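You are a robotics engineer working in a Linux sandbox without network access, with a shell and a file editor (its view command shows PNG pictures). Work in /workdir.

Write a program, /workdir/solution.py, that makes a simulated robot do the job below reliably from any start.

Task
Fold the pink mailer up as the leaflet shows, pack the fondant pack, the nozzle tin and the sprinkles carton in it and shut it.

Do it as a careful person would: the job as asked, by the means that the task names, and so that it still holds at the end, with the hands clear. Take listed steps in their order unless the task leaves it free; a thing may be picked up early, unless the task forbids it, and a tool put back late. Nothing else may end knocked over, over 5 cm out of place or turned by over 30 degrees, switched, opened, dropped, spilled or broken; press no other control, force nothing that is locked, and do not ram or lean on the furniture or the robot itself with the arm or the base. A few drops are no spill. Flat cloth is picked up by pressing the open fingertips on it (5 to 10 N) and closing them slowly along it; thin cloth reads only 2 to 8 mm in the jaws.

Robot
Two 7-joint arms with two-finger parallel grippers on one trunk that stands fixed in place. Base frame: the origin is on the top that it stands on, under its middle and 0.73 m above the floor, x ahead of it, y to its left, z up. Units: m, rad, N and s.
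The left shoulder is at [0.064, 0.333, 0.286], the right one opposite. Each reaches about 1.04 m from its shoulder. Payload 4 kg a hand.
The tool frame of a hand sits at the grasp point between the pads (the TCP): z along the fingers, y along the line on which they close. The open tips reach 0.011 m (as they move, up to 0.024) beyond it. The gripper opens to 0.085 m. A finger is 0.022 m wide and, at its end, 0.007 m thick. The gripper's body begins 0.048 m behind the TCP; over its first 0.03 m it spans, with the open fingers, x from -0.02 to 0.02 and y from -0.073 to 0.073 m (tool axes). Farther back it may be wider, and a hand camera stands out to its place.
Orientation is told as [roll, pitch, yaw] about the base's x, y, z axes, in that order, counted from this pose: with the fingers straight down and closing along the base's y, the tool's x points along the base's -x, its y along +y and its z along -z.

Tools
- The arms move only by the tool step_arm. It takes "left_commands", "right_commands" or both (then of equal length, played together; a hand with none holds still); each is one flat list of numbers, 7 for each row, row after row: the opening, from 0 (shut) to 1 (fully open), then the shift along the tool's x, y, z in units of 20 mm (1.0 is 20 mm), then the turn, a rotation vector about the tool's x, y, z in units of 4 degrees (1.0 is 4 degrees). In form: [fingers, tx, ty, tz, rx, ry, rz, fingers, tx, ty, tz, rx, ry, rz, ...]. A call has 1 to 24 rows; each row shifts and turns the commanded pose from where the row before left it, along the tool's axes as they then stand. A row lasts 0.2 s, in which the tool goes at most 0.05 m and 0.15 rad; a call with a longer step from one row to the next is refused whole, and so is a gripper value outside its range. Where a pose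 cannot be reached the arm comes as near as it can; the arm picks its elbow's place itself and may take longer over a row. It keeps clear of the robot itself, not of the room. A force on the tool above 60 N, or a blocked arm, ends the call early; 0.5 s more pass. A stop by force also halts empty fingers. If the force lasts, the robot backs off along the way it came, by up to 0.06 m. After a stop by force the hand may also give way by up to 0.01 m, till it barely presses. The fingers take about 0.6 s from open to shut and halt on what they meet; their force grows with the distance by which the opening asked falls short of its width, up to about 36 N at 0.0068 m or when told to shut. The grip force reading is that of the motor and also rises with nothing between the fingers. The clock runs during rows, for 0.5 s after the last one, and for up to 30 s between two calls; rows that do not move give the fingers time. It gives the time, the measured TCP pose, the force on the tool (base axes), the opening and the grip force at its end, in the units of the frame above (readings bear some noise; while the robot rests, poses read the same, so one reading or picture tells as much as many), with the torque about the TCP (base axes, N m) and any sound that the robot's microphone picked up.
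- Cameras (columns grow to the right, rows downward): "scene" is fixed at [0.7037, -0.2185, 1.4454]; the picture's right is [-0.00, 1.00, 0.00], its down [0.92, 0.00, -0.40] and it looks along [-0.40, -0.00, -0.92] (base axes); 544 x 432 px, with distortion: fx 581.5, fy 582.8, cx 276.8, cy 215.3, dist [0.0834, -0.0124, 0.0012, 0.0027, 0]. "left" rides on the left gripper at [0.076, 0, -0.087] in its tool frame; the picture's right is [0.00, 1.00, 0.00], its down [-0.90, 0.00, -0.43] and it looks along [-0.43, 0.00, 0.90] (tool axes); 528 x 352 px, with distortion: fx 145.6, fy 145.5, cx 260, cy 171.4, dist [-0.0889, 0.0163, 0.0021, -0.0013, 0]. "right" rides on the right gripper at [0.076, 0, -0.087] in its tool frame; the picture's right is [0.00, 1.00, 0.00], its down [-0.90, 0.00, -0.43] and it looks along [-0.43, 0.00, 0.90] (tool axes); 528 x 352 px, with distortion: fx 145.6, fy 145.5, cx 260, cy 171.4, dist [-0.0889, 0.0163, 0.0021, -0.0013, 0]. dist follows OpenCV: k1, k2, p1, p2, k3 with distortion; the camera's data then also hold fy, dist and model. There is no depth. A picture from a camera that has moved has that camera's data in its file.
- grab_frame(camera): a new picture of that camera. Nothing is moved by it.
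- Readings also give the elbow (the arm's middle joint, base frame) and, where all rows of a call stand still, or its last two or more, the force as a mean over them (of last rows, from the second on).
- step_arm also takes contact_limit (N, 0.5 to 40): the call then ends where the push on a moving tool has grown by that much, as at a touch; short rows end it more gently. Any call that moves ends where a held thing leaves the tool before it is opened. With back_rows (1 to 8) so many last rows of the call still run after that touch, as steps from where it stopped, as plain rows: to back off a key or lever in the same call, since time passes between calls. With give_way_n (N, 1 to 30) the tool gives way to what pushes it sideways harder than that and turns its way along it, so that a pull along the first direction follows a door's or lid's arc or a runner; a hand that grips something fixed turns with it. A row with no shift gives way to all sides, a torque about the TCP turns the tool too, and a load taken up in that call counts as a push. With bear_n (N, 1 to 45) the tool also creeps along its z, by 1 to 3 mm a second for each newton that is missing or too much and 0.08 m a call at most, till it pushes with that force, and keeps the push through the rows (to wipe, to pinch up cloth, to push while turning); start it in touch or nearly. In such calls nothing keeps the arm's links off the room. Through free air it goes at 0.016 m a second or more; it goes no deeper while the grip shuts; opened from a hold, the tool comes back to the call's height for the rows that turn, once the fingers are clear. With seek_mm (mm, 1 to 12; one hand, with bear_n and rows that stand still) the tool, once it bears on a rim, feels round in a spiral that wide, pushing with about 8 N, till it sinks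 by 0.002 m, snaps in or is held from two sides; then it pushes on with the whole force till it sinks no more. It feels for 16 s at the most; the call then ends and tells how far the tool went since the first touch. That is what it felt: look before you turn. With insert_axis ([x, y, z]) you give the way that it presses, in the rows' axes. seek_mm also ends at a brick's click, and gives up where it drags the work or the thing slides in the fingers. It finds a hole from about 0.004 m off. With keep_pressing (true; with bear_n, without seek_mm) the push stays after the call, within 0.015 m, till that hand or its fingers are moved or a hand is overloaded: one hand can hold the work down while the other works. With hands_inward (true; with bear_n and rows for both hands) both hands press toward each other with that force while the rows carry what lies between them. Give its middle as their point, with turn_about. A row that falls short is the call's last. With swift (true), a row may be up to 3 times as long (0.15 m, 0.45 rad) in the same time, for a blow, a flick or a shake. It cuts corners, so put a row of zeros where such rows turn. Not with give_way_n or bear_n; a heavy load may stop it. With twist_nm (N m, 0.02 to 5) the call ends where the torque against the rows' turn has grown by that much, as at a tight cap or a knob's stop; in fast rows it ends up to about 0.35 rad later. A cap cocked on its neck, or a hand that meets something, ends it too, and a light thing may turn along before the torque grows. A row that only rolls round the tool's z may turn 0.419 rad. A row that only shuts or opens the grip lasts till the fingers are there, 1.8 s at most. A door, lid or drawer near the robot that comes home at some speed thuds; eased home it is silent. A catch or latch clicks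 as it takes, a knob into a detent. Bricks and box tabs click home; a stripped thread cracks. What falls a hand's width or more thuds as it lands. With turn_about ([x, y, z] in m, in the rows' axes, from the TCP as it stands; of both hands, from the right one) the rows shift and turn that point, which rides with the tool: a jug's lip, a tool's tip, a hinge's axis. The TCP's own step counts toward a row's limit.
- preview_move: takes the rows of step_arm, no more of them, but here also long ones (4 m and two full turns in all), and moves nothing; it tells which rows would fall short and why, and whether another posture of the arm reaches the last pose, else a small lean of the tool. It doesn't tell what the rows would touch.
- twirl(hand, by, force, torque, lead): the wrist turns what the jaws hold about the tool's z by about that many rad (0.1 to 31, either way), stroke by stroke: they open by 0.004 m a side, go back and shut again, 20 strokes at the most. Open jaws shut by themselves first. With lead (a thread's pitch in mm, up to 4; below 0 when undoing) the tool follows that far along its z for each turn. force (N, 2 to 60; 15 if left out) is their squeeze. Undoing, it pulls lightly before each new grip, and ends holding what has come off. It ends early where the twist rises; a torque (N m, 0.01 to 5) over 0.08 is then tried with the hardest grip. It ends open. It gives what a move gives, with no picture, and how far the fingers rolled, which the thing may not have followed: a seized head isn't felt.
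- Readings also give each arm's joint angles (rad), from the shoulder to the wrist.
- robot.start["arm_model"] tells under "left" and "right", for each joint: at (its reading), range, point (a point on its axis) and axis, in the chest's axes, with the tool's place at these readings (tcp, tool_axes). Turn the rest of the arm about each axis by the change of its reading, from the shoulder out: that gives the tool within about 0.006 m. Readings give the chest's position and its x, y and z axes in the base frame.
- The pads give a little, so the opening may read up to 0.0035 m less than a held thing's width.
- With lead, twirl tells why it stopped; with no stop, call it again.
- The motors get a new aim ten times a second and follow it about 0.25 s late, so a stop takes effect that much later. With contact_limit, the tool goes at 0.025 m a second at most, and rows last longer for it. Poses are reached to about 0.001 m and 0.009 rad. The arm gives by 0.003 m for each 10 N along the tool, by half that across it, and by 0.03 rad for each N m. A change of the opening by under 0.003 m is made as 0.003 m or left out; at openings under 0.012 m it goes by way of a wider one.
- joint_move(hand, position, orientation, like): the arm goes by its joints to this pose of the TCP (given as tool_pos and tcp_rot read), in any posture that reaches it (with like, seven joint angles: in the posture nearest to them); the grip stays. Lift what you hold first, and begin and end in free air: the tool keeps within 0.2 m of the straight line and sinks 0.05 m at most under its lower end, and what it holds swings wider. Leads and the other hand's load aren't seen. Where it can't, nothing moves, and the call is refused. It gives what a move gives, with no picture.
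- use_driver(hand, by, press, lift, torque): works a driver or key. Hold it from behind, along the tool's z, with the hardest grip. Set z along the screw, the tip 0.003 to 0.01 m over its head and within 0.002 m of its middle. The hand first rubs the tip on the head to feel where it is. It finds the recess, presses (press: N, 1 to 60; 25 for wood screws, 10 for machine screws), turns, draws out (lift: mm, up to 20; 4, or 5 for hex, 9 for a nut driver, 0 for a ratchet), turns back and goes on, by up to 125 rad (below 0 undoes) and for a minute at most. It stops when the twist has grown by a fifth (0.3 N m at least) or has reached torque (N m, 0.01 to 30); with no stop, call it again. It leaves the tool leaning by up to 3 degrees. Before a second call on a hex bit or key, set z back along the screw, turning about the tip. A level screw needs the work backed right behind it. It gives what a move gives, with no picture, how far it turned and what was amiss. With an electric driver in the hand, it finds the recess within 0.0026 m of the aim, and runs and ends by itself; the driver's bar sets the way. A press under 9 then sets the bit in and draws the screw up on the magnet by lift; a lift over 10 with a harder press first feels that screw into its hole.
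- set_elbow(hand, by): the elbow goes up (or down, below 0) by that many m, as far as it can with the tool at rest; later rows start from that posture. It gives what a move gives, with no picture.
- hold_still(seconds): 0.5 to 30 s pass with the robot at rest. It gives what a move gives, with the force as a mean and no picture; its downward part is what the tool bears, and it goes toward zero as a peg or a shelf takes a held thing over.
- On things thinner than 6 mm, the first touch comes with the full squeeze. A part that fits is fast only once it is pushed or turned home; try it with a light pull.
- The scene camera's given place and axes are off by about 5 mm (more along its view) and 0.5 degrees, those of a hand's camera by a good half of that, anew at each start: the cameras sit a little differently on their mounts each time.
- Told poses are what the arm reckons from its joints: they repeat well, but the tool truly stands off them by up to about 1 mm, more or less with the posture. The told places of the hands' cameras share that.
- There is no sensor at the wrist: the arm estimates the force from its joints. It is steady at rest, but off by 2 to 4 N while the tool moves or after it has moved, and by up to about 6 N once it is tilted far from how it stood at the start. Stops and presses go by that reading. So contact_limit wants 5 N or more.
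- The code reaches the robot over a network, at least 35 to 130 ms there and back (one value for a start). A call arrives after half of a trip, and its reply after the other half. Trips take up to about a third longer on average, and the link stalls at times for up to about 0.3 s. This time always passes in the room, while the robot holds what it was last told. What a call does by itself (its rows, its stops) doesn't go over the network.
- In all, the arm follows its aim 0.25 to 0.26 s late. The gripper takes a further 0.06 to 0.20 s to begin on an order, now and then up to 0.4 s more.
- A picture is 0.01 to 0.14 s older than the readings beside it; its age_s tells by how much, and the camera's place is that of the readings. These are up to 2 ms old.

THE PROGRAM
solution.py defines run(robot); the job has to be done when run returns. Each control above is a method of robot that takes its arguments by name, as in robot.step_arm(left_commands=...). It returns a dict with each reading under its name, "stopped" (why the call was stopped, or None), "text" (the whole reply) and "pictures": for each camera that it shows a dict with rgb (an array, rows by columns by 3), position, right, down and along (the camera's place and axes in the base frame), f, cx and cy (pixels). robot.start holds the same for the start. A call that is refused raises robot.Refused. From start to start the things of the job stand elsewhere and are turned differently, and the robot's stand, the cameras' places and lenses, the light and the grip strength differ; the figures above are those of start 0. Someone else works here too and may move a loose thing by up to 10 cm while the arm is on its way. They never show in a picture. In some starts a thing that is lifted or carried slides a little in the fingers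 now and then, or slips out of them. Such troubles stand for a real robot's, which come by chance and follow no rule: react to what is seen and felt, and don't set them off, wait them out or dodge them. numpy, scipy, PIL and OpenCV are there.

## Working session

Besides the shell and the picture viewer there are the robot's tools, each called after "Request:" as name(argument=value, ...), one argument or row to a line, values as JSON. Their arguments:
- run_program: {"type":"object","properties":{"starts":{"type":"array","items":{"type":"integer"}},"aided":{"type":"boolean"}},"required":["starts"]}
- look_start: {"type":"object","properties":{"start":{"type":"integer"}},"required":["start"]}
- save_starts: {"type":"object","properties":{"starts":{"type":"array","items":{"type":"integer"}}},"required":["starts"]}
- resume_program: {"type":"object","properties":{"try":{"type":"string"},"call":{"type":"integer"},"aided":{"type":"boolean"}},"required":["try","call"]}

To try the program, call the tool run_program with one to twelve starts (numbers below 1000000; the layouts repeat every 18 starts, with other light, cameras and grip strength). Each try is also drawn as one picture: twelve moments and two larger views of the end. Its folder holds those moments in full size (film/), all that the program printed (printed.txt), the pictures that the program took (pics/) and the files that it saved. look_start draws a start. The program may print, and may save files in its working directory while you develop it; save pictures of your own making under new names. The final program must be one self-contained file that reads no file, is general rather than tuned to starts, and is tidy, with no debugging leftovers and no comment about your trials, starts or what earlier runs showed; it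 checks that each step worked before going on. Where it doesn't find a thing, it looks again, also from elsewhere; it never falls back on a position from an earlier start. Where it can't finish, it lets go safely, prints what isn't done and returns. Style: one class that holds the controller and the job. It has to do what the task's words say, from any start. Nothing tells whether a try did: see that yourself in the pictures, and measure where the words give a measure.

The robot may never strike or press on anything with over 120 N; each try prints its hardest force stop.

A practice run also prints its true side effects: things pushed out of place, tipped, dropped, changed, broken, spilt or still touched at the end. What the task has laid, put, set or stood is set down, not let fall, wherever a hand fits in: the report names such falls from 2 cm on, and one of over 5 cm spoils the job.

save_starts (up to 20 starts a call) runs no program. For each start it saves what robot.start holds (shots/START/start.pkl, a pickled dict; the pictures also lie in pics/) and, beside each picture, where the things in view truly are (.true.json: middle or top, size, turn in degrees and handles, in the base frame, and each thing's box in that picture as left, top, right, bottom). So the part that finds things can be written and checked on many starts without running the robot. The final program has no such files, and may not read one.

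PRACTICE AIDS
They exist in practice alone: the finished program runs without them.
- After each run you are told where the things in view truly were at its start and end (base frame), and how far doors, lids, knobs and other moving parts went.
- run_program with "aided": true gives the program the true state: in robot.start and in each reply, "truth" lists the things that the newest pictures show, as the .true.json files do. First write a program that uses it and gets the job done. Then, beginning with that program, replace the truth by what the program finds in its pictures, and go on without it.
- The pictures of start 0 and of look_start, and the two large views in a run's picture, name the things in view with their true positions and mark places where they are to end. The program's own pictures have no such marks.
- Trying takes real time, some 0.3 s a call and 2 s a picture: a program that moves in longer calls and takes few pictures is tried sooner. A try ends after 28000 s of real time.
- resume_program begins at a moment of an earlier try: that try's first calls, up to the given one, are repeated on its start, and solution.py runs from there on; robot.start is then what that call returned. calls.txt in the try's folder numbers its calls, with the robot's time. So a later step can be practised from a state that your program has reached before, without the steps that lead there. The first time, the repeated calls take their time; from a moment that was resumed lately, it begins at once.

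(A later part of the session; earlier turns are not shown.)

```bash
cd /workdir; cat src/b_ctl.py src/c_vis.py
```

```text
class MailerJob:
    """Steers the two arms, finds the things in the pictures and does the job."""

    def __init__(self, robot):
        self.robot, self.last, self.clicks = robot, {}, 0
        self.note(robot.start)
        self.target = {hand: self.measured(hand) for hand in HANDS}
        self.gap = {hand: min(85, self.opening(hand)) for hand in HANDS}
        self.edge_points, self.face_points = self.trace_blank()
        self.white = {camera: np.zeros(2) for camera in CAMERAS}
        self.belief = dict.fromkeys(['x', 'y', 'yaw', *PANELS, *itertools.product(CAMERAS, (*range(6), 'blur'))], 0.)
        self.expected, self.done = {}, set()
        self.things, self.touched, self.packed, self.held = {}, set(), [], None
        self.overview, self.room = [], 450

    # ---- Readings ----

    def note(self, reply):
        self.last.update(reply)
        self.clicks += reply.get('text', '').count('click')
        return reply

    def measured(self, hand):
        axes = Rotation.from_euler('xyz', self.last[hand + '_tcp_rot']).as_matrix() @ FINGERS_DOWN
        return frame(1000 * np.array(self.last[hand + '_tool_pos']), axes)

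    def opening(self, hand):
        return 1000 * self.last[hand + '_opening']

    def push(self, hand):
        """The force with which a hand presses down."""
        return self.last[hand + '_ft_force'][2]

    # ---- Moves ----

    @staticmethod
    def rows(start, marks):
        numbers = []
        for pose, gap in marks:
            step, start = np.linalg.inv(start) @ pose, pose
            numbers += [gap / 85, *step[:3, 3] / 20, *Rotation.from_matrix(step[:3, :3]).as_rotvec(degrees=True) / 4]
        return [float(number) for number in numbers]

    def send(self, marks, **options):
        """Runs each hand's rows, given as (pose, gap). Returns whether they ran to the end without a touch."""
        while all(marks.values()):
            reply = self.note(self.robot.step_arm(**options, **{
                hand + '_commands': self.rows(self.target[hand], rows[:24]) for hand, rows in marks.items()}))
            stop = reply['stopped'] or ('a pose is out of reach' if 'out of reach' in reply['text'] else '')
            row = re.search(r'row (\d+)', stop)
            done = int(row[1]) if row else 24
            for hand, rows in marks.items():
                self.target[hand], self.gap[hand] = rows[:done][-1]
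                if stop:
                    self.target[hand] = self.measured(hand)
            if 'held thing' in stop and not self.held:
                self.play({hand: [rows[:done][-1]] for hand, rows in marks.items()}, base=WORLD)
            elif stop and 'contact_limit' in options and 'held thing' not in stop:
                return False
            elif stop:
                raise RuntimeError(stop)
            marks = {hand: rows[done:] for hand, rows in marks.items()}
        return True

    def play(self, ways, speed=200, spin=37, base=None, **options):
        """Moves hands in step through poses of the mailer's frame, each given alone or as (pose, gap)."""
        base = self.box if base is None else base
        marks = {hand: [(self.target[hand], self.gap[hand])] for hand in ways}
        for steps in itertools.zip_longest(*ways.values()):
            legs = {}
            for hand, step in zip(ways, steps):
                start, gap = marks[hand][-1]
                pose, gap = step if isinstance(step, tuple) else (step, gap)
                end = start if pose is None else base @ pose
                rotation = Rotation.from_matrix(start[:3, :3].T @ end[:3, :3]).as_rotvec(degrees=True)
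                legs[hand] = (start, end[:3, 3] - start[:3, 3], rotation, gap)
            seconds = max(max(np.linalg.norm(shift) / speed, np.linalg.norm(rotation) / spin)
                          for _, shift, rotation, _ in legs.values())
            count = int(seconds / .2 - 1e-6) + 1
            for hand, (start, shift, rotation, gap) in legs.items():
                marks[hand] += [(frame(shift * share) @ start @ turn(rotation, share), gap)
                                for share in np.arange(1, count + 1) / count]
        return self.send({hand: rows[1:] for hand, rows in marks.items()}, **options)

    def move(self, hand, *steps, **options):
        return self.play({hand: steps}, **options)

    def grip(self, gaps):
        changes = {hand: [(self.target[hand], gap)] for hand, gap in gaps.items() if gap != self.gap[hand]}
        if changes:
            self.send(changes)

    def pinch(self, *hands):
        self.grip(dict.fromkeys(hands, 0))
        if not all(.7 < self.opening(hand) < 9 for hand in hands):
            raise RuntimeError('the fingers missed the card')

    def wait(self, seconds):
        self.note(self.robot.hold_still(seconds=seconds))

    def swing(self, hand, pose, joints):
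        """Goes to a pose of the base frame in the posture nearest to these joint angles."""
        angles = Rotation.from_matrix(pose[:3, :3] @ FINGERS_DOWN).as_euler('xyz')
        self.note(self.robot.joint_move(hand=hand, position=list(pose[:3, 3] / 1000), orientation=list(angles), like=joints))
        self.target[hand] = self.measured(hand)

    def raise_elbow(self, hand):
        """An elbow that has drifted sideways would swing far ahead when the hand leans."""
        if abs(self.last[hand + '_joint angles'][2]) > .2:
            self.note(self.robot.set_elbow(hand=hand, by=.15))

    @staticmethod
    def posture(hand, pose):
        """A pose's roll about the vertical, its lean in the rolled axes and the bearing of its wrist."""
        axis = np.cross(-Z, pose[:3, 2])
        lean = unit(axis) * np.degrees(np.arctan2(np.linalg.norm(axis), -pose[2, 2]))
        roll = heading((turn(lean, -1) @ pose)[:, 0])
        return roll, carry(turn(Z, -roll), lean), heading((pose @ WRIST)[:3] - SHOULDER[hand])

    def route(self, hand, goal, start=None, count=8):
        """Poses on to a goal that roll the way the last joint allows and keep the wrist off the shoulder."""
        now = start is None
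        start = self.target[hand] if now else start
        (roll, lean, bearing), (end_roll, end_lean, end_bearing) = self.posture(hand, start), self.posture(hand, goal)
        twist = wrap(roll - bearing)
        if now:
            joint = -FLANK[hand] * np.degrees(self.last[hand + '_joint angles'][6])
            twist = joint + wrap(twist - joint)
        rolled = wrap(end_roll - end_bearing) - twist + wrap(end_bearing - bearing)
        poses = []
        for share in np.arange(1, count) / count:
            pose = (frame((1 - share) * start[:3, 3] + share * goal[:3, 3]) @ turn(Z, roll + share * rolled)
                    @ turn((1 - share) * lean + share * end_lean, 1) @ turn(X, 180))
            arm = (pose @ WRIST)[:3] - SHOULDER[hand]
            lack = np.sqrt(max(0, NEAREST_WRIST ** 2 - arm[2] ** 2)) - np.hypot(*arm[:2])
            poses.append(frame(max(0, lack) * unit(arm * (1, 1, 0))) @ pose)
        return poses + [goal]

    def travel(self, goals, base=None):
        base = self.box if base is None else base
        goals = {hand: base @ goal for hand, goal in goals.items()}
        far = {hand: goal for hand, goal in goals.items() if np.abs(goal - self.target[hand]).max() > 1e-3}
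        if far:
            self.play({hand: self.route(hand, goal) for hand, goal in far.items()}, 240, 42, WORLD)

    def lift(self, hand, height):
        self.move(hand, up(self.target[hand], height), base=WORLD)

    @staticmethod
    def aside(hand):
        return aim((365, 320 * FLANK[hand], 170), 90 * FLANK[hand])

    def rest(self, *hands):
        """Takes hands out of the way, and straightens an arm whose elbow has drifted to one side."""
        self.travel({hand: self.aside(hand) for hand in hands or HANDS}, WORLD)
        for hand in hands or HANDS:
            if np.abs(np.subtract(self.last[hand + '_joint angles'], RESTING_JOINTS)).max() > .3:
                self.swing(hand, self.aside(hand), RESTING_JOINTS)

    def withdraw(self):
        """Sets down what is held, lets go of the card and takes both hands out of the way."""
        if self.held:
            self.let_down()
        for hand in HANDS:
            self.target[hand] = self.measured(hand)
        self.grip({hand: max(self.gap[hand], 30) for hand in HANDS})
        for hand in HANDS:
            if self.target[hand][2, 3] < 190:
                try:
                    self.move(hand, drawn_back(self.target[hand], 45), base=WORLD, speed=80)
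                except RuntimeError as trouble:
                    print(f'The {hand} hand cannot draw straight back: {trouble}')
                self.travel({hand: up(self.target[hand], max(0, 150 - self.target[hand][2, 3]))}, WORLD)
        self.rest()

    # ---- Pictures ----

    def photo(self, *cameras):
        return [self.view(camera, self.note(self.robot.grab_frame(camera=camera))['pictures'][camera])
                for camera in cameras]

    def view(self, camera, picture):
        """Straightens a picture and sorts its pixels into the colours of the job."""
        f, centre = picture['f'], np.array([picture['cx'], picture['cy']])
        lens = np.array([[f, 0, centre[0]], [0, picture.get('fy', f), centre[1]], [0, 0, 1.]])
        centre = centre + 24
        height, width = np.array(picture['rgb'].shape[:2]) + 48
        pinhole = np.array([[f, 0, centre[0]], [0, f, centre[1]], [0, 0, 1.]])
        maps = cv2.initUndistortRectifyMap(lens, np.array(picture.get('dist', [0] * 5), float), None, pinhole,
                                           (int(width), int(height)), cv2.CV_32FC1)
        rgb = cv2.remap(np.asarray(picture['rgb'], np.float32), *maps, cv2.INTER_LINEAR)
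        rgb = cv2.GaussianBlur(rgb, (0, 0), .7)
        light = rgb.max(axis=2)
        chroma = np.log((rgb[..., ::2] + 8) / (rgb[..., 1:2] + 8))
        for window in (.14, .07):
            grey = (light > 85) & (np.abs(chroma - self.white[camera]).max(axis=2) < window)
            if grey.sum() > 3000:
                self.white[camera] = np.median(chroma[grey], axis=0)
        red, blue = np.moveaxis(chroma - self.white[camera], 2, 0)
        dark = light < .42 * (np.median(light[grey]) if grey.any() else 170)
        floor = (blue < -.1) & (blue > -.45) | dark
        floor = cv2.dilate(cv2.morphologyEx(floor.astype(np.uint8), cv2.MORPH_OPEN, square(21)), square(9)) > 0
        floor &= blue > -.5
        colours = {'fondant pack': np.min([blue / .34, (blue - .6 * red) / .22, (red + .02) / .12], axis=0),
                   'nozzle tin': -red / .42, 'sprinkles carton': (-blue - .14) / .26 * ~floor}
        colours = {name: np.clip(level, 0, 1) * (light > 40) for name, level in colours.items()}
        goods = sum(colours.values()) > .5
        pinkness = (red + .55 * blue - .16).astype(np.float32)
        pink = (pinkness > 0) & ~goods & (light > 40)
        told = frame(1000 * np.array(picture['position']), Rotation.from_matrix(
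            np.column_stack([picture['right'], picture['down'], picture['along']])).as_matrix())
        view = SimpleNamespace(camera=camera, told=told, f=f, centre=centre, light=light, colours=colours)
        view.pink = cv2.morphologyEx(pink.astype(np.uint8), cv2.MORPH_CLOSE, square(3))
        view.patches = cv2.connectedComponents(cv2.dilate(view.pink, square(5)))[1]
        dark = cv2.morphologyEx((dark & ~pink & ~goods).astype(np.uint8), cv2.MORPH_OPEN, square(5))
        view.hidden = (cv2.dilate(dark, square(7)) > 0) | self.behind_arms(view)
        view.blind = view.hidden | (cv2.dilate(goods.astype(np.uint8), square(7)) > 0)
        view.ground = np.where(floor, -1, 1) * ~view.blind
        rows, columns = np.nonzero(view.pink & ~cv2.erode(view.pink, square(3)) & ~view.blind)
        slope = np.column_stack([cv2.Sobel(pinkness, -1, *order)[rows, columns] / 8 for order in ((1, 0), (0, 1))])
        steep = np.maximum(np.linalg.norm(slope, axis=1), 1e-6)
        depth = pinkness[rows, columns] / steep
        sharp = (steep > .025) & (np.abs(depth) < 2)
        view.normals = -unit(slope[sharp])
        view.edges = np.column_stack([columns, rows])[sharp] + view.normals * depth[sharp, None]
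        return view

    def behind_arms(self, view):
        """The pixels of a view that an arm may cover."""
        balls = [TRUNK + (0, 0, 0, 5)]
        for hand in HANDS:
            tool, elbow = self.measured(hand), 1000 * np.array(self.last[hand + '_elbow'])
            parts = hand_balls(tool, self.opening(hand))
            links = [(SHOULDER[hand], elbow)] + [(elbow, (tool @ WRIST)[:3])] * (hand != view.camera)
            balls += [(*point, 62) for link in links for point in np.linspace(*link, 12)]
            balls.append(parts[:14] if hand == view.camera else parts + (0, 0, 0, 5))
        balls = np.vstack(balls)
        offsets = carry(np.linalg.inv(view.told), balls[:, :3])
        limit = np.sqrt(np.maximum(1 - (balls[:, 3] / np.linalg.norm(offsets, axis=1)) ** 2, .3))
        height, width = view.pink.shape
        pixels = (np.dstack(np.meshgrid(np.arange(2, width, 4), np.arange(2, height, 4))) - view.centre) / view.f
        rays = unit(np.dstack([pixels, np.ones(pixels.shape[:2])]))
        covered = (rays @ unit(offsets).T > limit).any(axis=2)
        return cv2.resize(covered.astype(np.uint8), (width, height), interpolation=cv2.INTER_NEAREST) > 0

    def eye(self, view, belief=None):
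        """The camera's pose, with the error of its mount taken out."""
        error = np.array([(belief or self.belief)[view.camera, i] for i in range(6)])
        return view.told @ frame(error[:3]) @ turn(error[3:], 1)

    def project(self, view, points, belief=None):
        """Pixels and depths of points of the base frame."""
        seen = carry(np.linalg.inv(self.eye(view, belief)), points)
        return view.centre + view.f * seen[..., :2] / np.maximum(seen[..., 2:], 5), seen[..., 2]

    def sample(self, view, image, points):
        """An image's values at points of the base frame; zero outside the view."""
        pixels, depth = self.project(view, points)
        columns, rows = np.moveaxis(np.rint(pixels).astype(int), -1, 0)
        inside = (depth > 5) & (rows >= 0) & (rows < image.shape[0]) & (columns >= 0) & (columns < image.shape[1])
        return image[rows * inside, columns * inside] * inside

    # ---- Finding the mailer ----

    @property
    def site(self):
        return np.array([self.belief[key] for key in SITE])

    @property
    def box(self):
        return on_table(*self.site)

    def panels(self, belief=None):
        """For each panel, the pose that takes its points on the flat blank to the base frame."""
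        belief = belief or self.belief
        poses = {None: up(on_table(belief['x'], belief['y'], belief['yaw']), 1.5)}
        for name, (parent, hinge, axis, _) in PANELS.items():
            poses[name] = poses[parent] @ turn(axis, belief[name], np.array([*hinge, 0.]))
        return np.array([poses[name] for name in PANELS])

    @staticmethod
    def trace_blank():
        """Points along the panels' edges and over their faces, each with its panel's number."""
        edge, face = [], []
        for index, (*_, outline) in enumerate(PANELS.values()):
            corners = np.array([(*corner, 0.) for corner in outline])
            for start, end in zip(corners, np.roll(corners, -1, axis=0)):
                count = int(np.linalg.norm(end - start) / 3) + 1
                edge += [(index, *start + (end - start) * (i + .5) / count, *unit(end - start)) for i in range(count)]
            face += [(index, u, v, 0) for u in range(-216, 217, 16) for v in range(-112, 273, 16)
                     if cv2.pointPolygonTest(np.float32(outline), (u, v), False) > 0]
        return np.array(edge), np.array(face, float)

    @staticmethod
    def folded(poses, traced):
        """Where traced points of the blank are when its panels have these poses."""
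        poses = poses[traced[:, 0].astype(int)]
        return np.einsum('nij,nj->ni', poses[:, :3, :3], traced[:, 1:4]) + poses[:, :3, 3]

    def card(self, belief=None):
        return self.folded(self.panels(belief), self.face_points)

    def silhouette(self, view, belief=None):
        image = np.zeros(view.pink.shape, np.uint8)
        for pose, (*_, outline) in zip(self.panels(belief), PANELS.values()):
            corners = carry(pose, [(*corner, z) for corner in outline for z in (-1.5, 1.5)])
            pixels, depth = self.project(view, corners, belief)
            near, far = corners[depth <= 10], corners[depth > 10]
            if len(near) and len(far):
                share = (10 - depth[depth <= 10, None]) / (depth[depth > 10] - depth[depth <= 10, None])
                cuts = near[:, None] + share[..., None] * (far - near[:, None])
                pixels = self.project(view, np.vstack([far, *cuts]), belief)[0]
            if len(far):
                cv2.fillConvexPoly(image, cv2.convexHull(np.int32(pixels * 8)), 1, shift=3)
        return image

    def match(self, view, gate):
        """Pairs the edge pixels of the pink area with the nearest points on the model's silhouette."""
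        poses, image = self.panels(), self.silhouette(view)
        points = self.folded(poses, self.edge_points)
        axes = poses[self.edge_points[:, 0].astype(int), :3, :3]
        eye = self.eye(view)
        across = np.cross(np.einsum('nij,nj->ni', axes, self.edge_points[:, 4:]), points - eye[:3, 3])
        found = []
        for outward in (across, -across):
            traced = self.edge_points[:, :4].copy()
            traced[:, 3] = 1.5 * np.sign(np.sum(outward * axes[:, :, 2], axis=1))
            pixels, depth = self.project(view, self.folded(poses, traced))
            normals = unit((outward @ eye[:3, :3])[:, :2])
            free = depth > 15
            for step in (1.6, 3):
                column, row = np.clip(np.rint(pixels + step * normals), 0, np.array(image.shape[::-1]) - 1).T
                free &= image[row.astype(int), column.astype(int)] == 0
            found.append(np.hstack([traced, pixels, normals])[free])
        found = np.vstack(found)
        if not len(found) or not len(view.edges):
            return np.zeros((0, 4)), np.zeros((0, 2)), np.zeros((0, 2))
        scale = 2 + 1.5 * gate
        distance, index = cKDTree(found[:, 4:] * (1, 1, scale, scale)).query(
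            np.hstack([view.edges, scale * view.normals]))
        near = (distance < 2 + 3 * gate) & (np.sum(found[index, 6:] * view.normals, axis=1) > .7)
        return found[index[near], :4], found[index[near], 6:], view.edges[near]

    def fit(self, views, play, priors=()):
        """Adjusts the mailer's place, by about `play`, and its folds to the views; returns the place's doubt."""
        priors = {'x': (self.belief['x'], play), 'y': (self.belief['y'], play), 'yaw': (self.belief['yaw'], play / 2),
                  **self.expected, **dict(priors)}
        names, (prior, spread) = list(priors), np.array(list(priors.values()), float).T
        for gate in (6, 4, 3, 2, 1.5, 1, 1):
            pairs = [self.match(view, gate) for view in views]

            def gaps(belief):
                poses = self.panels(belief)
                return np.concatenate([
                    np.sum((self.project(view, self.folded(poses, traced), belief)[0] - edges) * normals, axis=1)
                    + belief[view.camera, 'blur'] for view, (traced, normals, edges) in zip(views, pairs)])

            gap = gaps(self.belief)
            slopes = np.column_stack([(gaps({**self.belief, name: self.belief[name] + .02}) - gap) / .02
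                                      for name in names])
            weighted = slopes.T / (1 + (gap / gate) ** 2) ** 2 / (4 + 2 * gate ** 2)
            covariance = np.linalg.inv(weighted @ slopes + np.diag(spread ** -2))
            values = np.array([self.belief[name] for name in names])
            values -= covariance @ (weighted @ gap + (values - prior) / spread ** 2)
            self.belief.update(zip(names, values))
        return np.sqrt(np.diag(covariance)[:3] @ (1, 1, 3))

    def misfit(self, views, belief=None):
        """The share of the mailer's area in which the model and the views disagree."""
        wrong = area = 0
        for view in views:
            model = self.silhouette(view, belief)
            touched = np.zeros(view.patches.max() + 1, np.uint8)
            touched[view.patches[self.silhouette(view) > 0]] = 1
            pink = touched[view.patches] & view.pink
            wrong += cv2.erode((model != pink) * np.uint8(~view.blind), square(3)).sum()
            area += (pink * ~view.blind).sum()
        return wrong / max(area, 500)

    def search(self, views, reach, yaws):
        """Tries places within reach of the believed one and takes the one that the pink areas bear out best."""
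        step, points = 6, carry(np.linalg.inv(self.box), self.card())
        count, margin = int(reach / step), int(np.linalg.norm(points[:, :2], axis=1).max() / step) + 2
        ticks = np.arange(-count - margin, count + margin + 1) * step
        levels = np.rint(points[:, 2] / 12) * 12
        votes = {}
        for level in set(levels):
            grid = np.dstack(np.meshgrid(ticks + self.belief['x'], ticks + self.belief['y'], level, indexing='ij'))
            votes[level] = sum(self.sample(view, view.pink - 1. * (~view.blind & (view.pink == 0)), grid)
                               for view in views)
        results = []
        for yaw in yaws:
            cells = np.rint(carry(turn(Z, yaw), points)[:, :2] / step).astype(int) + margin
            score = sum(votes[level][i:i + 2 * count + 1, j:j + 2 * count + 1] for (i, j), level in zip(cells, levels))
            results.append((score.max(), yaw, *np.unravel_index(score.argmax(), score.shape)))
        _, yaw, i, j = max(results)
        self.belief.update(x=self.belief['x'] + (i - count) * step, y=self.belief['y'] + (j - count) * step, yaw=yaw)

    def locate(self, views):
        """Fits the mailer to views, and searches further off if it does not match where it was."""
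        before = dict(self.belief)
        doubt, error = self.fit(views, 6), self.misfit(views)
        if error > .04:
            near, self.belief = self.belief, before
            self.search(views, 130, before['yaw'] + np.arange(-48, 49, 6))
            far_doubt, far_error = self.fit(views, 12), self.misfit(views)
            if far_error < .8 * error:
                return far_doubt, far_error
            self.belief = near
        return doubt, error

    def look(self, cameras=HANDS):
        """Finds the mailer anew. Returns the views and how far its floor's corners are from where they were."""
        before, views = dict(self.belief), self.photo(*cameras)
        corners = carry(self.box, FLOOR_CORNERS)
        doubt, error = self.locate(views)
        if doubt > 1.3 or error > .04:
            self.belief = before
            views += self.photo(*(camera for camera in CAMERAS if camera not in cameras))
            doubt, error = self.locate(views)
        if doubt > 4 or error > .25:
            raise RuntimeError('the mailer cannot be made out')
        return views, np.linalg.norm(carry(self.box, FLOOR_CORNERS) - corners, axis=1).max()

    def expect(self, angles, spread=4):
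        for name, angle in angles.items():
            self.belief[name], self.expected[name] = angle, (angle, spread)

    def gauge(self, name, views, angles):
        """Tries angles for a fold and keeps the one that suits the views clearly better than the believed one."""
        errors = [self.misfit(views, {**self.belief, name: angle}) for angle in angles]
        if min(errors) < .8 * self.misfit(views) - .002:
            self.expect({name: angles[np.argmin(errors)]}, 6)
            self.fit(views, 6)
        return self.belief[name]

    def confirm(self, name, angle, least):
        """Checks in new pictures that a fold, which should rest at about an angle, has reached at least another."""
        self.expect({name: angle}, 7)
        views = self.look(CAMERAS)[0]
        if self.gauge(name, views, range(0, least, 8)) < least:
            raise RuntimeError(f'the fold {name} rests at {self.belief[name]:.0f} degrees')
        self.expect({name: self.belief[name]})

    def review(self, folds):
        """Finds the mailer again after a mishap, in which these folds may have sprung back."""
        views = self.photo(*CAMERAS)
        for _ in range(2):
            for name in folds:
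                self.gauge(name, views, range(0, 96, 8))
            self.locate(views)

    # ---- Finding the things ----

    @staticmethod
    def cover(corners, pixels):
        """How much of each pixel lies within the hull of some corners."""
        hull = corners[cv2.convexHull(np.float32(corners), returnPoints=False).ravel()]
        inward = unit(np.roll(hull, -1, axis=0) - hull) @ [[0, 1], [-1, 0]]
        return np.clip(.5 + (pixels @ inward.T - np.sum(hull * inward, axis=1)).min(axis=1) / 2.5, 0, 1)

    def fit_thing(self, name, views, place, size):
        """Fits a block of this size near a place to the patches of a thing's colour."""
        corners = np.array(list(itertools.product((-.5, .5), (-.5, .5), (0, 1)))) * size
        pale = ITEMS[name][1] * (size == ITEMS[name][0])
        label = np.array(list(itertools.product((-.5, .5), (.5 - pale, .5), [1]))) * size
        patches = []
        for view in views:
            around, depth = self.project(view, list(itertools.product(*[(p - 60, p + 60) for p in place], (0, 30))))
            low = np.maximum(around.min(axis=0), 0).astype(int)
            high = np.minimum(around.max(axis=0), view.pink.shape[::-1]).astype(int)
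            if depth.min() < 15 or (high <= low).any():
                continue
            step = max(1, int((high - low).mean() / 45))
            pixels = np.array(list(itertools.product(*map(range, low, high, (step, step)))))
            colour = view.colours[name][pixels[:, 1], pixels[:, 0]]
            others = [view.hidden, view.pink] + [view.colours[other] > .3 for other in ITEMS if other != name]
            known = ~np.any([mask[pixels[:, 1], pixels[:, 0]] for mask in others], axis=0)
            light = view.light[pixels[:, 1], pixels[:, 0]]
            glare = light > 1.08 * np.percentile(light[known], 60) if known.any() else known
            known = known & ~glare | (colour > .5)
            patches.append((view, pixels[known], np.clip(1.5 * colour[known] - .25, 0, 1), known.mean() / depth.mean()))
        patches = [patch[:3] for patch in sorted(patches, key=lambda patch: -patch[3])[:4]]
        if sum(patch[2].sum() for patch in patches) < 60:
            return None

        def errors(guess):
            pose, parts = on_table(*guess), []
            for view, pixels, colour in patches:
                error = self.cover(self.project(view, carry(pose, corners))[0], pixels) - colour
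                if pale:
                    error *= 1 - .9 * self.cover(self.project(view, carry(pose, label))[0], pixels)
                parts.append(error)
            return np.concatenate(parts)

        guesses = itertools.product(*[p + np.arange(-24, 25, 12) for p in place], range(0, 360 if pale else 180, 30))
        guesses = sorted(guesses, key=lambda guess: np.sum(errors(guess) ** 2))[:4]
        best = min((least_squares(errors, guess, x_scale=(1, 1, 2), max_nfev=14) for guess in guesses),
                   key=lambda result: result.cost)
        return SimpleNamespace(pose=on_table(*best.x), size=size, views=len(patches),
                               misfit=2 * best.cost / sum(patch[2].sum() for patch in patches))

    def colour_peaks(self, name, views):
        """The places over the table where the views show most of a thing's colour, with their strength."""
        grid = np.dstack(np.meshgrid(np.arange(-130, 560, 5.), np.arange(-760, 760, 5.), 18, indexing='ij'))
        hits = sum(self.sample(view, view.colours[name] > .5, grid) for view in views)
        seen = sum(self.sample(view, ~view.hidden | (view.colours[name] > .5), grid) for view in views)
        share = hits / (seen + 1.)
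        score = cv2.GaussianBlur(share, (0, 0), 2.5) - 1.3 * cv2.GaussianBlur(share, (0, 0), 10)
        peaks = np.argwhere((score > .06) & (score >= cv2.dilate(score, square(19))))
        return sorted(((score[i, j], tuple(grid[i, j, :2])) for i, j in peaks), reverse=True)[:3]

    def spot(self, name, views):
        """Finds a thing that lies on the table; one that a hand has been at may lie on its side."""
        length, width, height = ITEMS[name][0]
        sizes = [(length, width, height)] + [(length, height, width)] * (name in self.touched)
        for _, place in self.colour_peaks(name, views):
            fits = [self.fit_thing(name, views, place, size) for size in sizes]
            fits = [self.fit_thing(name, views, thing.pose[:2, 3], thing.size) for thing in fits if thing]
            fits = [thing for thing in fits if thing and thing.misfit < .6]
            if fits:
                return min(fits, key=lambda thing: thing.misfit)
        return None
```

```bash
cd /workdir; cat src/d_pack.py
```

```text
    # ---- Looking round ----

    def survey(self):
        """Finds the blank and the things. Views from several sides also give the errors of the cameras' mounts."""
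        views = [self.view(camera, picture) for camera, picture in self.robot.start['pictures'].items()]
        self.grip(dict.fromkeys(HANDS, 85))
        for x, y, z, camera, lean in ((330, 230, 220, -90, 0), (300, 190, 200, 0, 15), (290, 120, 150, 90, 0)):
            self.travel({hand: aim((x, y * side, z), camera * side, (lean, 0)) for hand, side in FLANK.items()}, WORLD)
            views += self.photo(*HANDS)
        self.rest()
        views += self.photo(*CAMERAS)
        self.belief.update(x=250, y=0)
        self.search(views, 330, np.arange(-180, 180, 6))
        mounts = {(camera, part): (0, spread * (1.7 if camera == 'scene' else 1)) for camera in CAMERAS
                  for part, spread in zip((*range(6), 'blur'), (2, 2, 2.5, .2, .2, .2, .3))}
        self.fit(views, 20, mounts)
        if self.misfit(views[-3:]) > .1:
            raise RuntimeError('the flat mailer is not found')
        self.overview = views
        self.room = 450 if self.over_table([(x, y, 0) for x in (440, 480) for y in (-200, 0, 200)]) else 700
        for name in ITEMS:
            self.find(name, views)

    def over_table(self, points):
        return all(sum(self.sample(view, view.ground, np.array(points) * (1, 1, 0)) for view in self.overview) > 0)

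    def find(self, name, views):
        """Finds a thing in views; where they do not show it, the hands look from further places."""
        stations = [(hand, aim((x, y * side, 220), camera * side, (lean, 0)))
                    for x, y, camera, lean in ((280, 130, 20, 15), (270, 500, 30, 15), (330, 300, -60, 0))
                    for hand, side in FLANK.items()]
        thing = self.spot(name, views)
        while not thing and stations:
            hand, pose = stations.pop(0)
            self.travel({hand: pose}, WORLD)
            views = views + self.photo(hand, 'scene')
            thing = self.spot(name, views)
            self.rest(hand)
        if not thing:
            raise RuntimeError(f'the {name} is not found')
        self.things[name] = thing

    # ---- Carrying the things ----

    @staticmethod
    def block(pose, size, along=True):
        """Balls that fill a thing; its length lies along the pose's x, or else along its y."""
        offsets = np.outer(np.linspace(-.5, .5, 3) * (size[0] - size[1] + 6), X if along else Y) + size[2] / 2 * Z
        return np.column_stack([carry(pose, offsets), [size[1] / 2 + 1] * 3])

    def standing(self):
        """Balls that fill the trunk and the raised panels of the mailer."""
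        card = self.card()
        card = card[card[:, 2] > 12]
        return np.vstack([TRUNK, np.column_stack([card, [5] * len(card)])])

    def others(self, name):
        """Balls that fill the other things on the table."""
        return np.vstack([np.zeros((0, 4))] + [self.block(thing.pose, thing.size) for key, thing in self.things.items()
                                               if key != name and key not in self.packed])

    def free(self, hand, pose, gap, obstacles):
        """Whether an arm can hold a pose, its wrist bent down, with its hand clear of obstacles, table and room."""
        balls, arm = hand_balls(pose, gap), (pose @ WRIST)[:3] - SHOULDER[hand]
        reach = np.linalg.norm(arm)
        if not NEAREST_WRIST - 1 < reach < 690:
            return False
        forearm = np.arcsin(arm[2] / reach) - np.arccos((FOREARM ** 2 + reach ** 2 - UPPER_ARM ** 2) / (2 * FOREARM * reach))
        bend = forearm - np.arctan2(pose[2, 2], pose[:2, 2] @ unit(arm[:2]))
        return (wrap(np.degrees(bend)) > 5 and (balls[6:, 2] - balls[6:, 3]).min() > 6 and clearance(balls, obstacles) > 3
                and (balls[:, 0] - balls[:, 3]).min() > -125 and (balls[:, 0] + balls[:, 3]).max() < self.room)

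    def strain(self, hand, pose, gap, obstacles):
        """How awkward a pose is for an arm; infinite where it is not to be had."""
        roll, _, bearing = self.posture(hand, pose)
        twist = abs(wrap(roll - bearing))
        if twist > 152 or not self.free(hand, pose, gap, obstacles):
            return np.inf
        return max(0, twist - 120) / 2 + max(0, np.linalg.norm((pose @ WRIST)[:3] - SHOULDER[hand]) - 480) / 4

    def grasps(self, name, pose, hands=HANDS, turns=(0, 90, 180, 270), leans=range(-40, 49, 8)):
        """Ways to take a thing that lies in a pose: the hand leans along the faces that it squeezes."""
        size = self.things[name].size
        for hand in hands:
            obstacles = np.vstack([self.standing(), self.others(name), hand_balls(self.target[HANDS[hand == 'left']], 85)])
            for angle, lean in itertools.product(turns, leans):
                width = size[angle % 180 == 0]
                hold = aim((0, 0, 5 + 11 * abs(sin(lean))), 0, (lean, 0), width)
                gap = min(85, width + 26)
                strain = self.strain(hand, pose @ turn(Z, angle) @ hold, gap, obstacles)
                if strain < np.inf:
                    cost = strain + abs(lean - 8) / 2 + 30 * (angle % 180 > 0) + 25 * (FLANK[hand] * pose[1, 3] < -40)
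                    yield SimpleNamespace(hand=hand, angle=angle, hold=hold, width=width, gap=gap, obstacles=obstacles,
                                          cost=cost)

    def packing_grasps(self, name, pose, hands=HANDS):
        """Grasps that lean away from the standing lid once the thing is in the mailer."""
        return self.grasps(name, pose, hands, (0, 180), (8, 16, 24, 30))

    def way(self, grasp, start, goal, size=None):
        """Poses on to a goal, straight or by a detour in front of the trunk, that keep the hand and its load clear."""
        hand, gap = grasp.hand, grasp.width if size else grasp.gap
        behind = start if start is not None and start[0, 3] < goal[0, 3] else goal
        for detour in (0, 140):
            via = frame((detour, 0, 0)) @ behind
            leg = [frame((share * detour, 0, 0)) @ behind for share in (0, .5, 1)] if detour else []
            poses = leg[1:] + self.route(hand, goal, via) if behind is start else self.route(hand, via, start) + leg[1::-1]
            loads = [self.block(pose @ np.linalg.inv(grasp.hold), size, grasp.angle % 180 == 0)
                     for pose in poses] if size else []
            if (all(self.free(hand, pose, gap, grasp.obstacles) for pose in poses)
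                    and all(clearance(load, self.standing()) > 0 for load in loads)):
                return poses
        return None

    def choose(self, name, grasps, destinations):
        """The cheapest grasp that the arm can follow unhindered to one of its destinations, with the ways there.

        A destination is a list of poses that the thing passes.
        """
        thing = self.things[name]
        for grasp in sorted(grasps, key=lambda grasp: grasp.cost)[:24]:
            hand, take = grasp.hand, thing.pose @ turn(Z, grasp.angle) @ grasp.hold
            grasp.there = self.way(grasp, None, up(drawn_back(take, 20), 35))
            if not grasp.there or not self.reaches(hand, grasp.there + [take]):
                continue
            for stations in destinations(grasp)[:8]:
                first, *rest = (station @ grasp.hold for station in stations)
                grasp.onward = self.way(grasp, up(take, CARRY_HEIGHT), first, thing.size)
                if (grasp.onward and all(self.free(hand, pose, grasp.width, grasp.obstacles) for pose in rest)
                        and self.reaches(hand, grasp.there[1::2] + [take] + grasp.onward + rest)):
                    return grasp
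        return None

    def reaches(self, hand, poses):
        rows = self.rows(self.target[hand], [(pose, 60) for pose in poses])
        try:
            return 'fall short' not in self.robot.preview_move(**{hand + '_commands': rows})['text']
        except self.robot.Refused:
            return False

    def pick_up(self, name, grasp):
        """Takes a thing, with looks at it on the way down and a light touch at the end."""
        hand, thing = grasp.hand, self.things[name]
        self.grip({hand: grasp.gap})
        self.move(hand, *grasp.there, base=WORLD, speed=240, spin=42)
        for height in (thing.size[2] - 8, 0):
            seen = self.fit_thing(name, self.photo(hand), thing.pose[:2, 3], thing.size)
            change = np.linalg.inv(thing.pose) @ seen.pose if seen and seen.misfit < .6 else frame((100, 0, 0))
            angle = wrap(2 * heading(change[:, 0])) / 2
            if np.linalg.norm(change[:2, 3]) > 10 or abs(angle) > 15:
                raise RuntimeError(f'the {name} is not where it was')
            thing.pose = thing.pose @ on_table(*change[:2, 3] / 2, angle / 3)
            take = thing.pose @ turn(Z, grasp.angle) @ grasp.hold
            if height:
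                self.move(hand, up(drawn_back(take, 12), height), base=WORLD)
        self.touched.add(name)
        if not self.move(hand, take, base=WORLD, speed=25, contact_limit=7):
            raise RuntimeError(f'a finger came down on the {name}')
        self.grip({hand: 0})
        if abs(self.opening(hand) - grasp.width) > 7:
            self.grip({hand: grasp.gap})
            raise RuntimeError(f'the fingers did not close on the {name}')
        self.held = (name, grasp)
        self.lift(hand, CARRY_HEIGHT)

    def take_along(self, poses):
        name, grasp = self.held
        self.move(grasp.hand, *poses, base=WORLD, speed=160)
        if self.opening(grasp.hand) < grasp.width - 9:
            raise RuntimeError(f'the {name} has slipped out')

    def set_down(self, level):
        """Lowers the held thing till it stands, at the level or earlier, lets go and returns its pose."""
        name, grasp = self.held
        hand = grasp.hand
        load = lambda: self.target[hand] @ np.linalg.inv(grasp.hold)
        self.move(hand, up(self.target[hand], min(0, level + 14 - load()[2, 3])), base=WORLD, speed=90)
        self.move(hand, up(self.target[hand], level - .5 - load()[2, 3]), base=WORLD, speed=25, contact_limit=8)
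        pose, self.held = load(), None
        self.grip({hand: grasp.width + 9})
        self.move(hand, up(drawn_back(self.target[hand], 25), 30), base=WORLD, speed=100)
        return pose

    def let_down(self):
        """Ends a carry that went wrong."""
        name, grasp = self.held
        if self.opening(grasp.hand) > grasp.width - 9:
            self.target[grasp.hand] = self.measured(grasp.hand)
            self.move(grasp.hand, up(self.target[grasp.hand], 8 - self.target[grasp.hand][2, 3]), base=WORLD,
                      speed=25, contact_limit=8)
        self.held = None
        self.grip({grasp.hand: grasp.width + 9})

    def refind(self, name):
        self.find(name, self.photo(*CAMERAS))

    def park(self, name, keep_clear):
        """Moves a thing to a free place on the table from which it can be packed."""
        thing, others, places = self.things[name], self.others(name), {hand: [] for hand in HANDS}
        for hand, x, y, yaw in itertools.product(HANDS, (220, 255, 290, 335), range(280, 440, 25), range(0, 180, 30)):
            if x > 300 and hand == 'left':
                continue
            pose = on_table(x, y * FLANK[hand], yaw)
            balls = self.block(pose, thing.size)
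            if (clearance(balls, keep_clear) > 8 and clearance(balls, others) > 28
                    and self.over_table(carry(pose, list(itertools.product((-48, 48), (-32, 32), [0]))))):
                cost = min((grasp.cost for grasp in self.packing_grasps(name, pose, [hand])), default=80)
                places[hand].append((cost + y / 12, pose))

        def destinations(grasp):
            stations = [(cost, pose @ turn(Z, grasp.angle + flip)) for cost, pose in places[grasp.hand] for flip in (0, 180)]
            stations = [(cost + self.strain(grasp.hand, pose @ grasp.hold, grasp.width + 9, grasp.obstacles), pose)
                        for cost, pose in stations]
            return [[up(pose, CARRY_HEIGHT)] for cost, pose in sorted(stations, key=lambda item: item[0]) if cost < np.inf]

        grasp = self.choose(name, self.grasps(name, thing.pose), destinations)
        if not grasp:
            raise RuntimeError(f'there is no way to move the {name}')
        self.pick_up(name, grasp)
        self.take_along(grasp.onward)
        pose = self.set_down(0)
        thing.pose = on_table(*pose[:2, 3], heading(pose[:, 0]) - grasp.angle)
        self.rest(grasp.hand)

    def swept(self):
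        """Balls that cover the table where the mailer is going to slide, first flat and then with its lid raised."""
        sites = [self.site, *((*place, self.site[2]) for place in self.drag_track()), *PLACES.values()]
        rim, points = self.edge_points[::4, 1:4], []
        for start, goal in zip(sites, sites[1:]):
            if goal is PLACES['raised']:
                rim = rim[(np.abs(rim[:, :2]) < (165, 70)).all(axis=1)]
            points += [carry(on_table(*site), rim) for site in (start, *glide(start, goal, 12))]
        points = np.unique(np.rint(np.vstack(points) / 8), axis=0) * 8
        return np.column_stack([points + 12 * Z, [18] * len(points)])

    def clear_table(self):
        """Moves the things that lie in the blank's way."""
        zone = self.swept()
        for name in sorted(ITEMS, key=lambda name: -self.things[name].pose[0, 3]):
            def make_way(again):
                if again:
                    self.refind(name)
                thing = self.things[name]
                handy = any(grasp.cost < 9 for grasp in self.packing_grasps(name, thing.pose))
                if not handy or clearance(self.block(thing.pose, thing.size), zone) < 0:
                    self.park(name, zone)
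            self.attempt(f'moving the {name} aside', make_way)

    def pack(self, name, again):
        self.look(CAMERAS)
        self.place('packing')
        if not (again and self.inside(name, 'left')):
            if len(self.packed) == 2:
                self.spread('left')
            if again:
                self.rest()
                self.refind(name)
            self.put_in(name)
        self.packed.append(name)
        self.rest()

    def put_in(self, name):
        """Sets a thing down in its place in the mailer, lengthwise from front to back."""
        slot = lambda: self.box @ up(on_table(ITEMS[name][2], 4, -90), 74)
        gate = lambda hand, height: self.box @ up(on_table(190 * FLANK[hand], -10, -90), height)
        for _ in range(3):
            grasp = self.choose(name, self.packing_grasps(name, self.things[name].pose),
                                lambda grasp: [[gate(grasp.hand, CARRY_HEIGHT), gate(grasp.hand, 74), slot()]])
            if grasp:
                break
            self.park(name, np.column_stack([self.card() * (1, 1, 0), [70] * len(self.face_points)]))
        else:
            raise RuntimeError(f'there is no way to pack the {name}')
        hand = grasp.hand
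        self.pick_up(name, grasp)
        self.take_along(grasp.onward)
        self.look()
        self.take_along([gate(hand, 74) @ grasp.hold, slot() @ grasp.hold])
        height = self.set_down(3)[2, 3]
        self.lift(hand, 45)
        if height > 14 or not self.inside(name, hand):
            raise RuntimeError(f'the {name} does not lie in the mailer')

    def inside(self, name, hand):
        """Whether a look from above shows a thing within the mailer's walls."""
        self.travel({hand: aim((ITEMS[name][2], 20, 110), -90, (0, -12), 50)})
        view, = self.photo(hand)
        grid = carry(self.box, list(itertools.product(range(-92, 93, 4), range(-52, 53, 4), [26])))
        return 16 * (self.sample(view, view.colours[name], grid) > .5).sum() > 500

    def spread(self, hand):
        """Opens the fingers between the first two things to make room for the third."""
        between = lambda z: aim((0, 4, z), -90, (0, -8))
        self.grip({hand: 0})
        self.approach({hand: between(100)})
        self.move(hand, between(35))
        self.move(hand, between(8), speed=25, contact_limit=8)
        for gap in (30, 44, 58, 20):
            self.grip({hand: gap})
        self.move(hand, between(100))
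        self.rest(hand)
```

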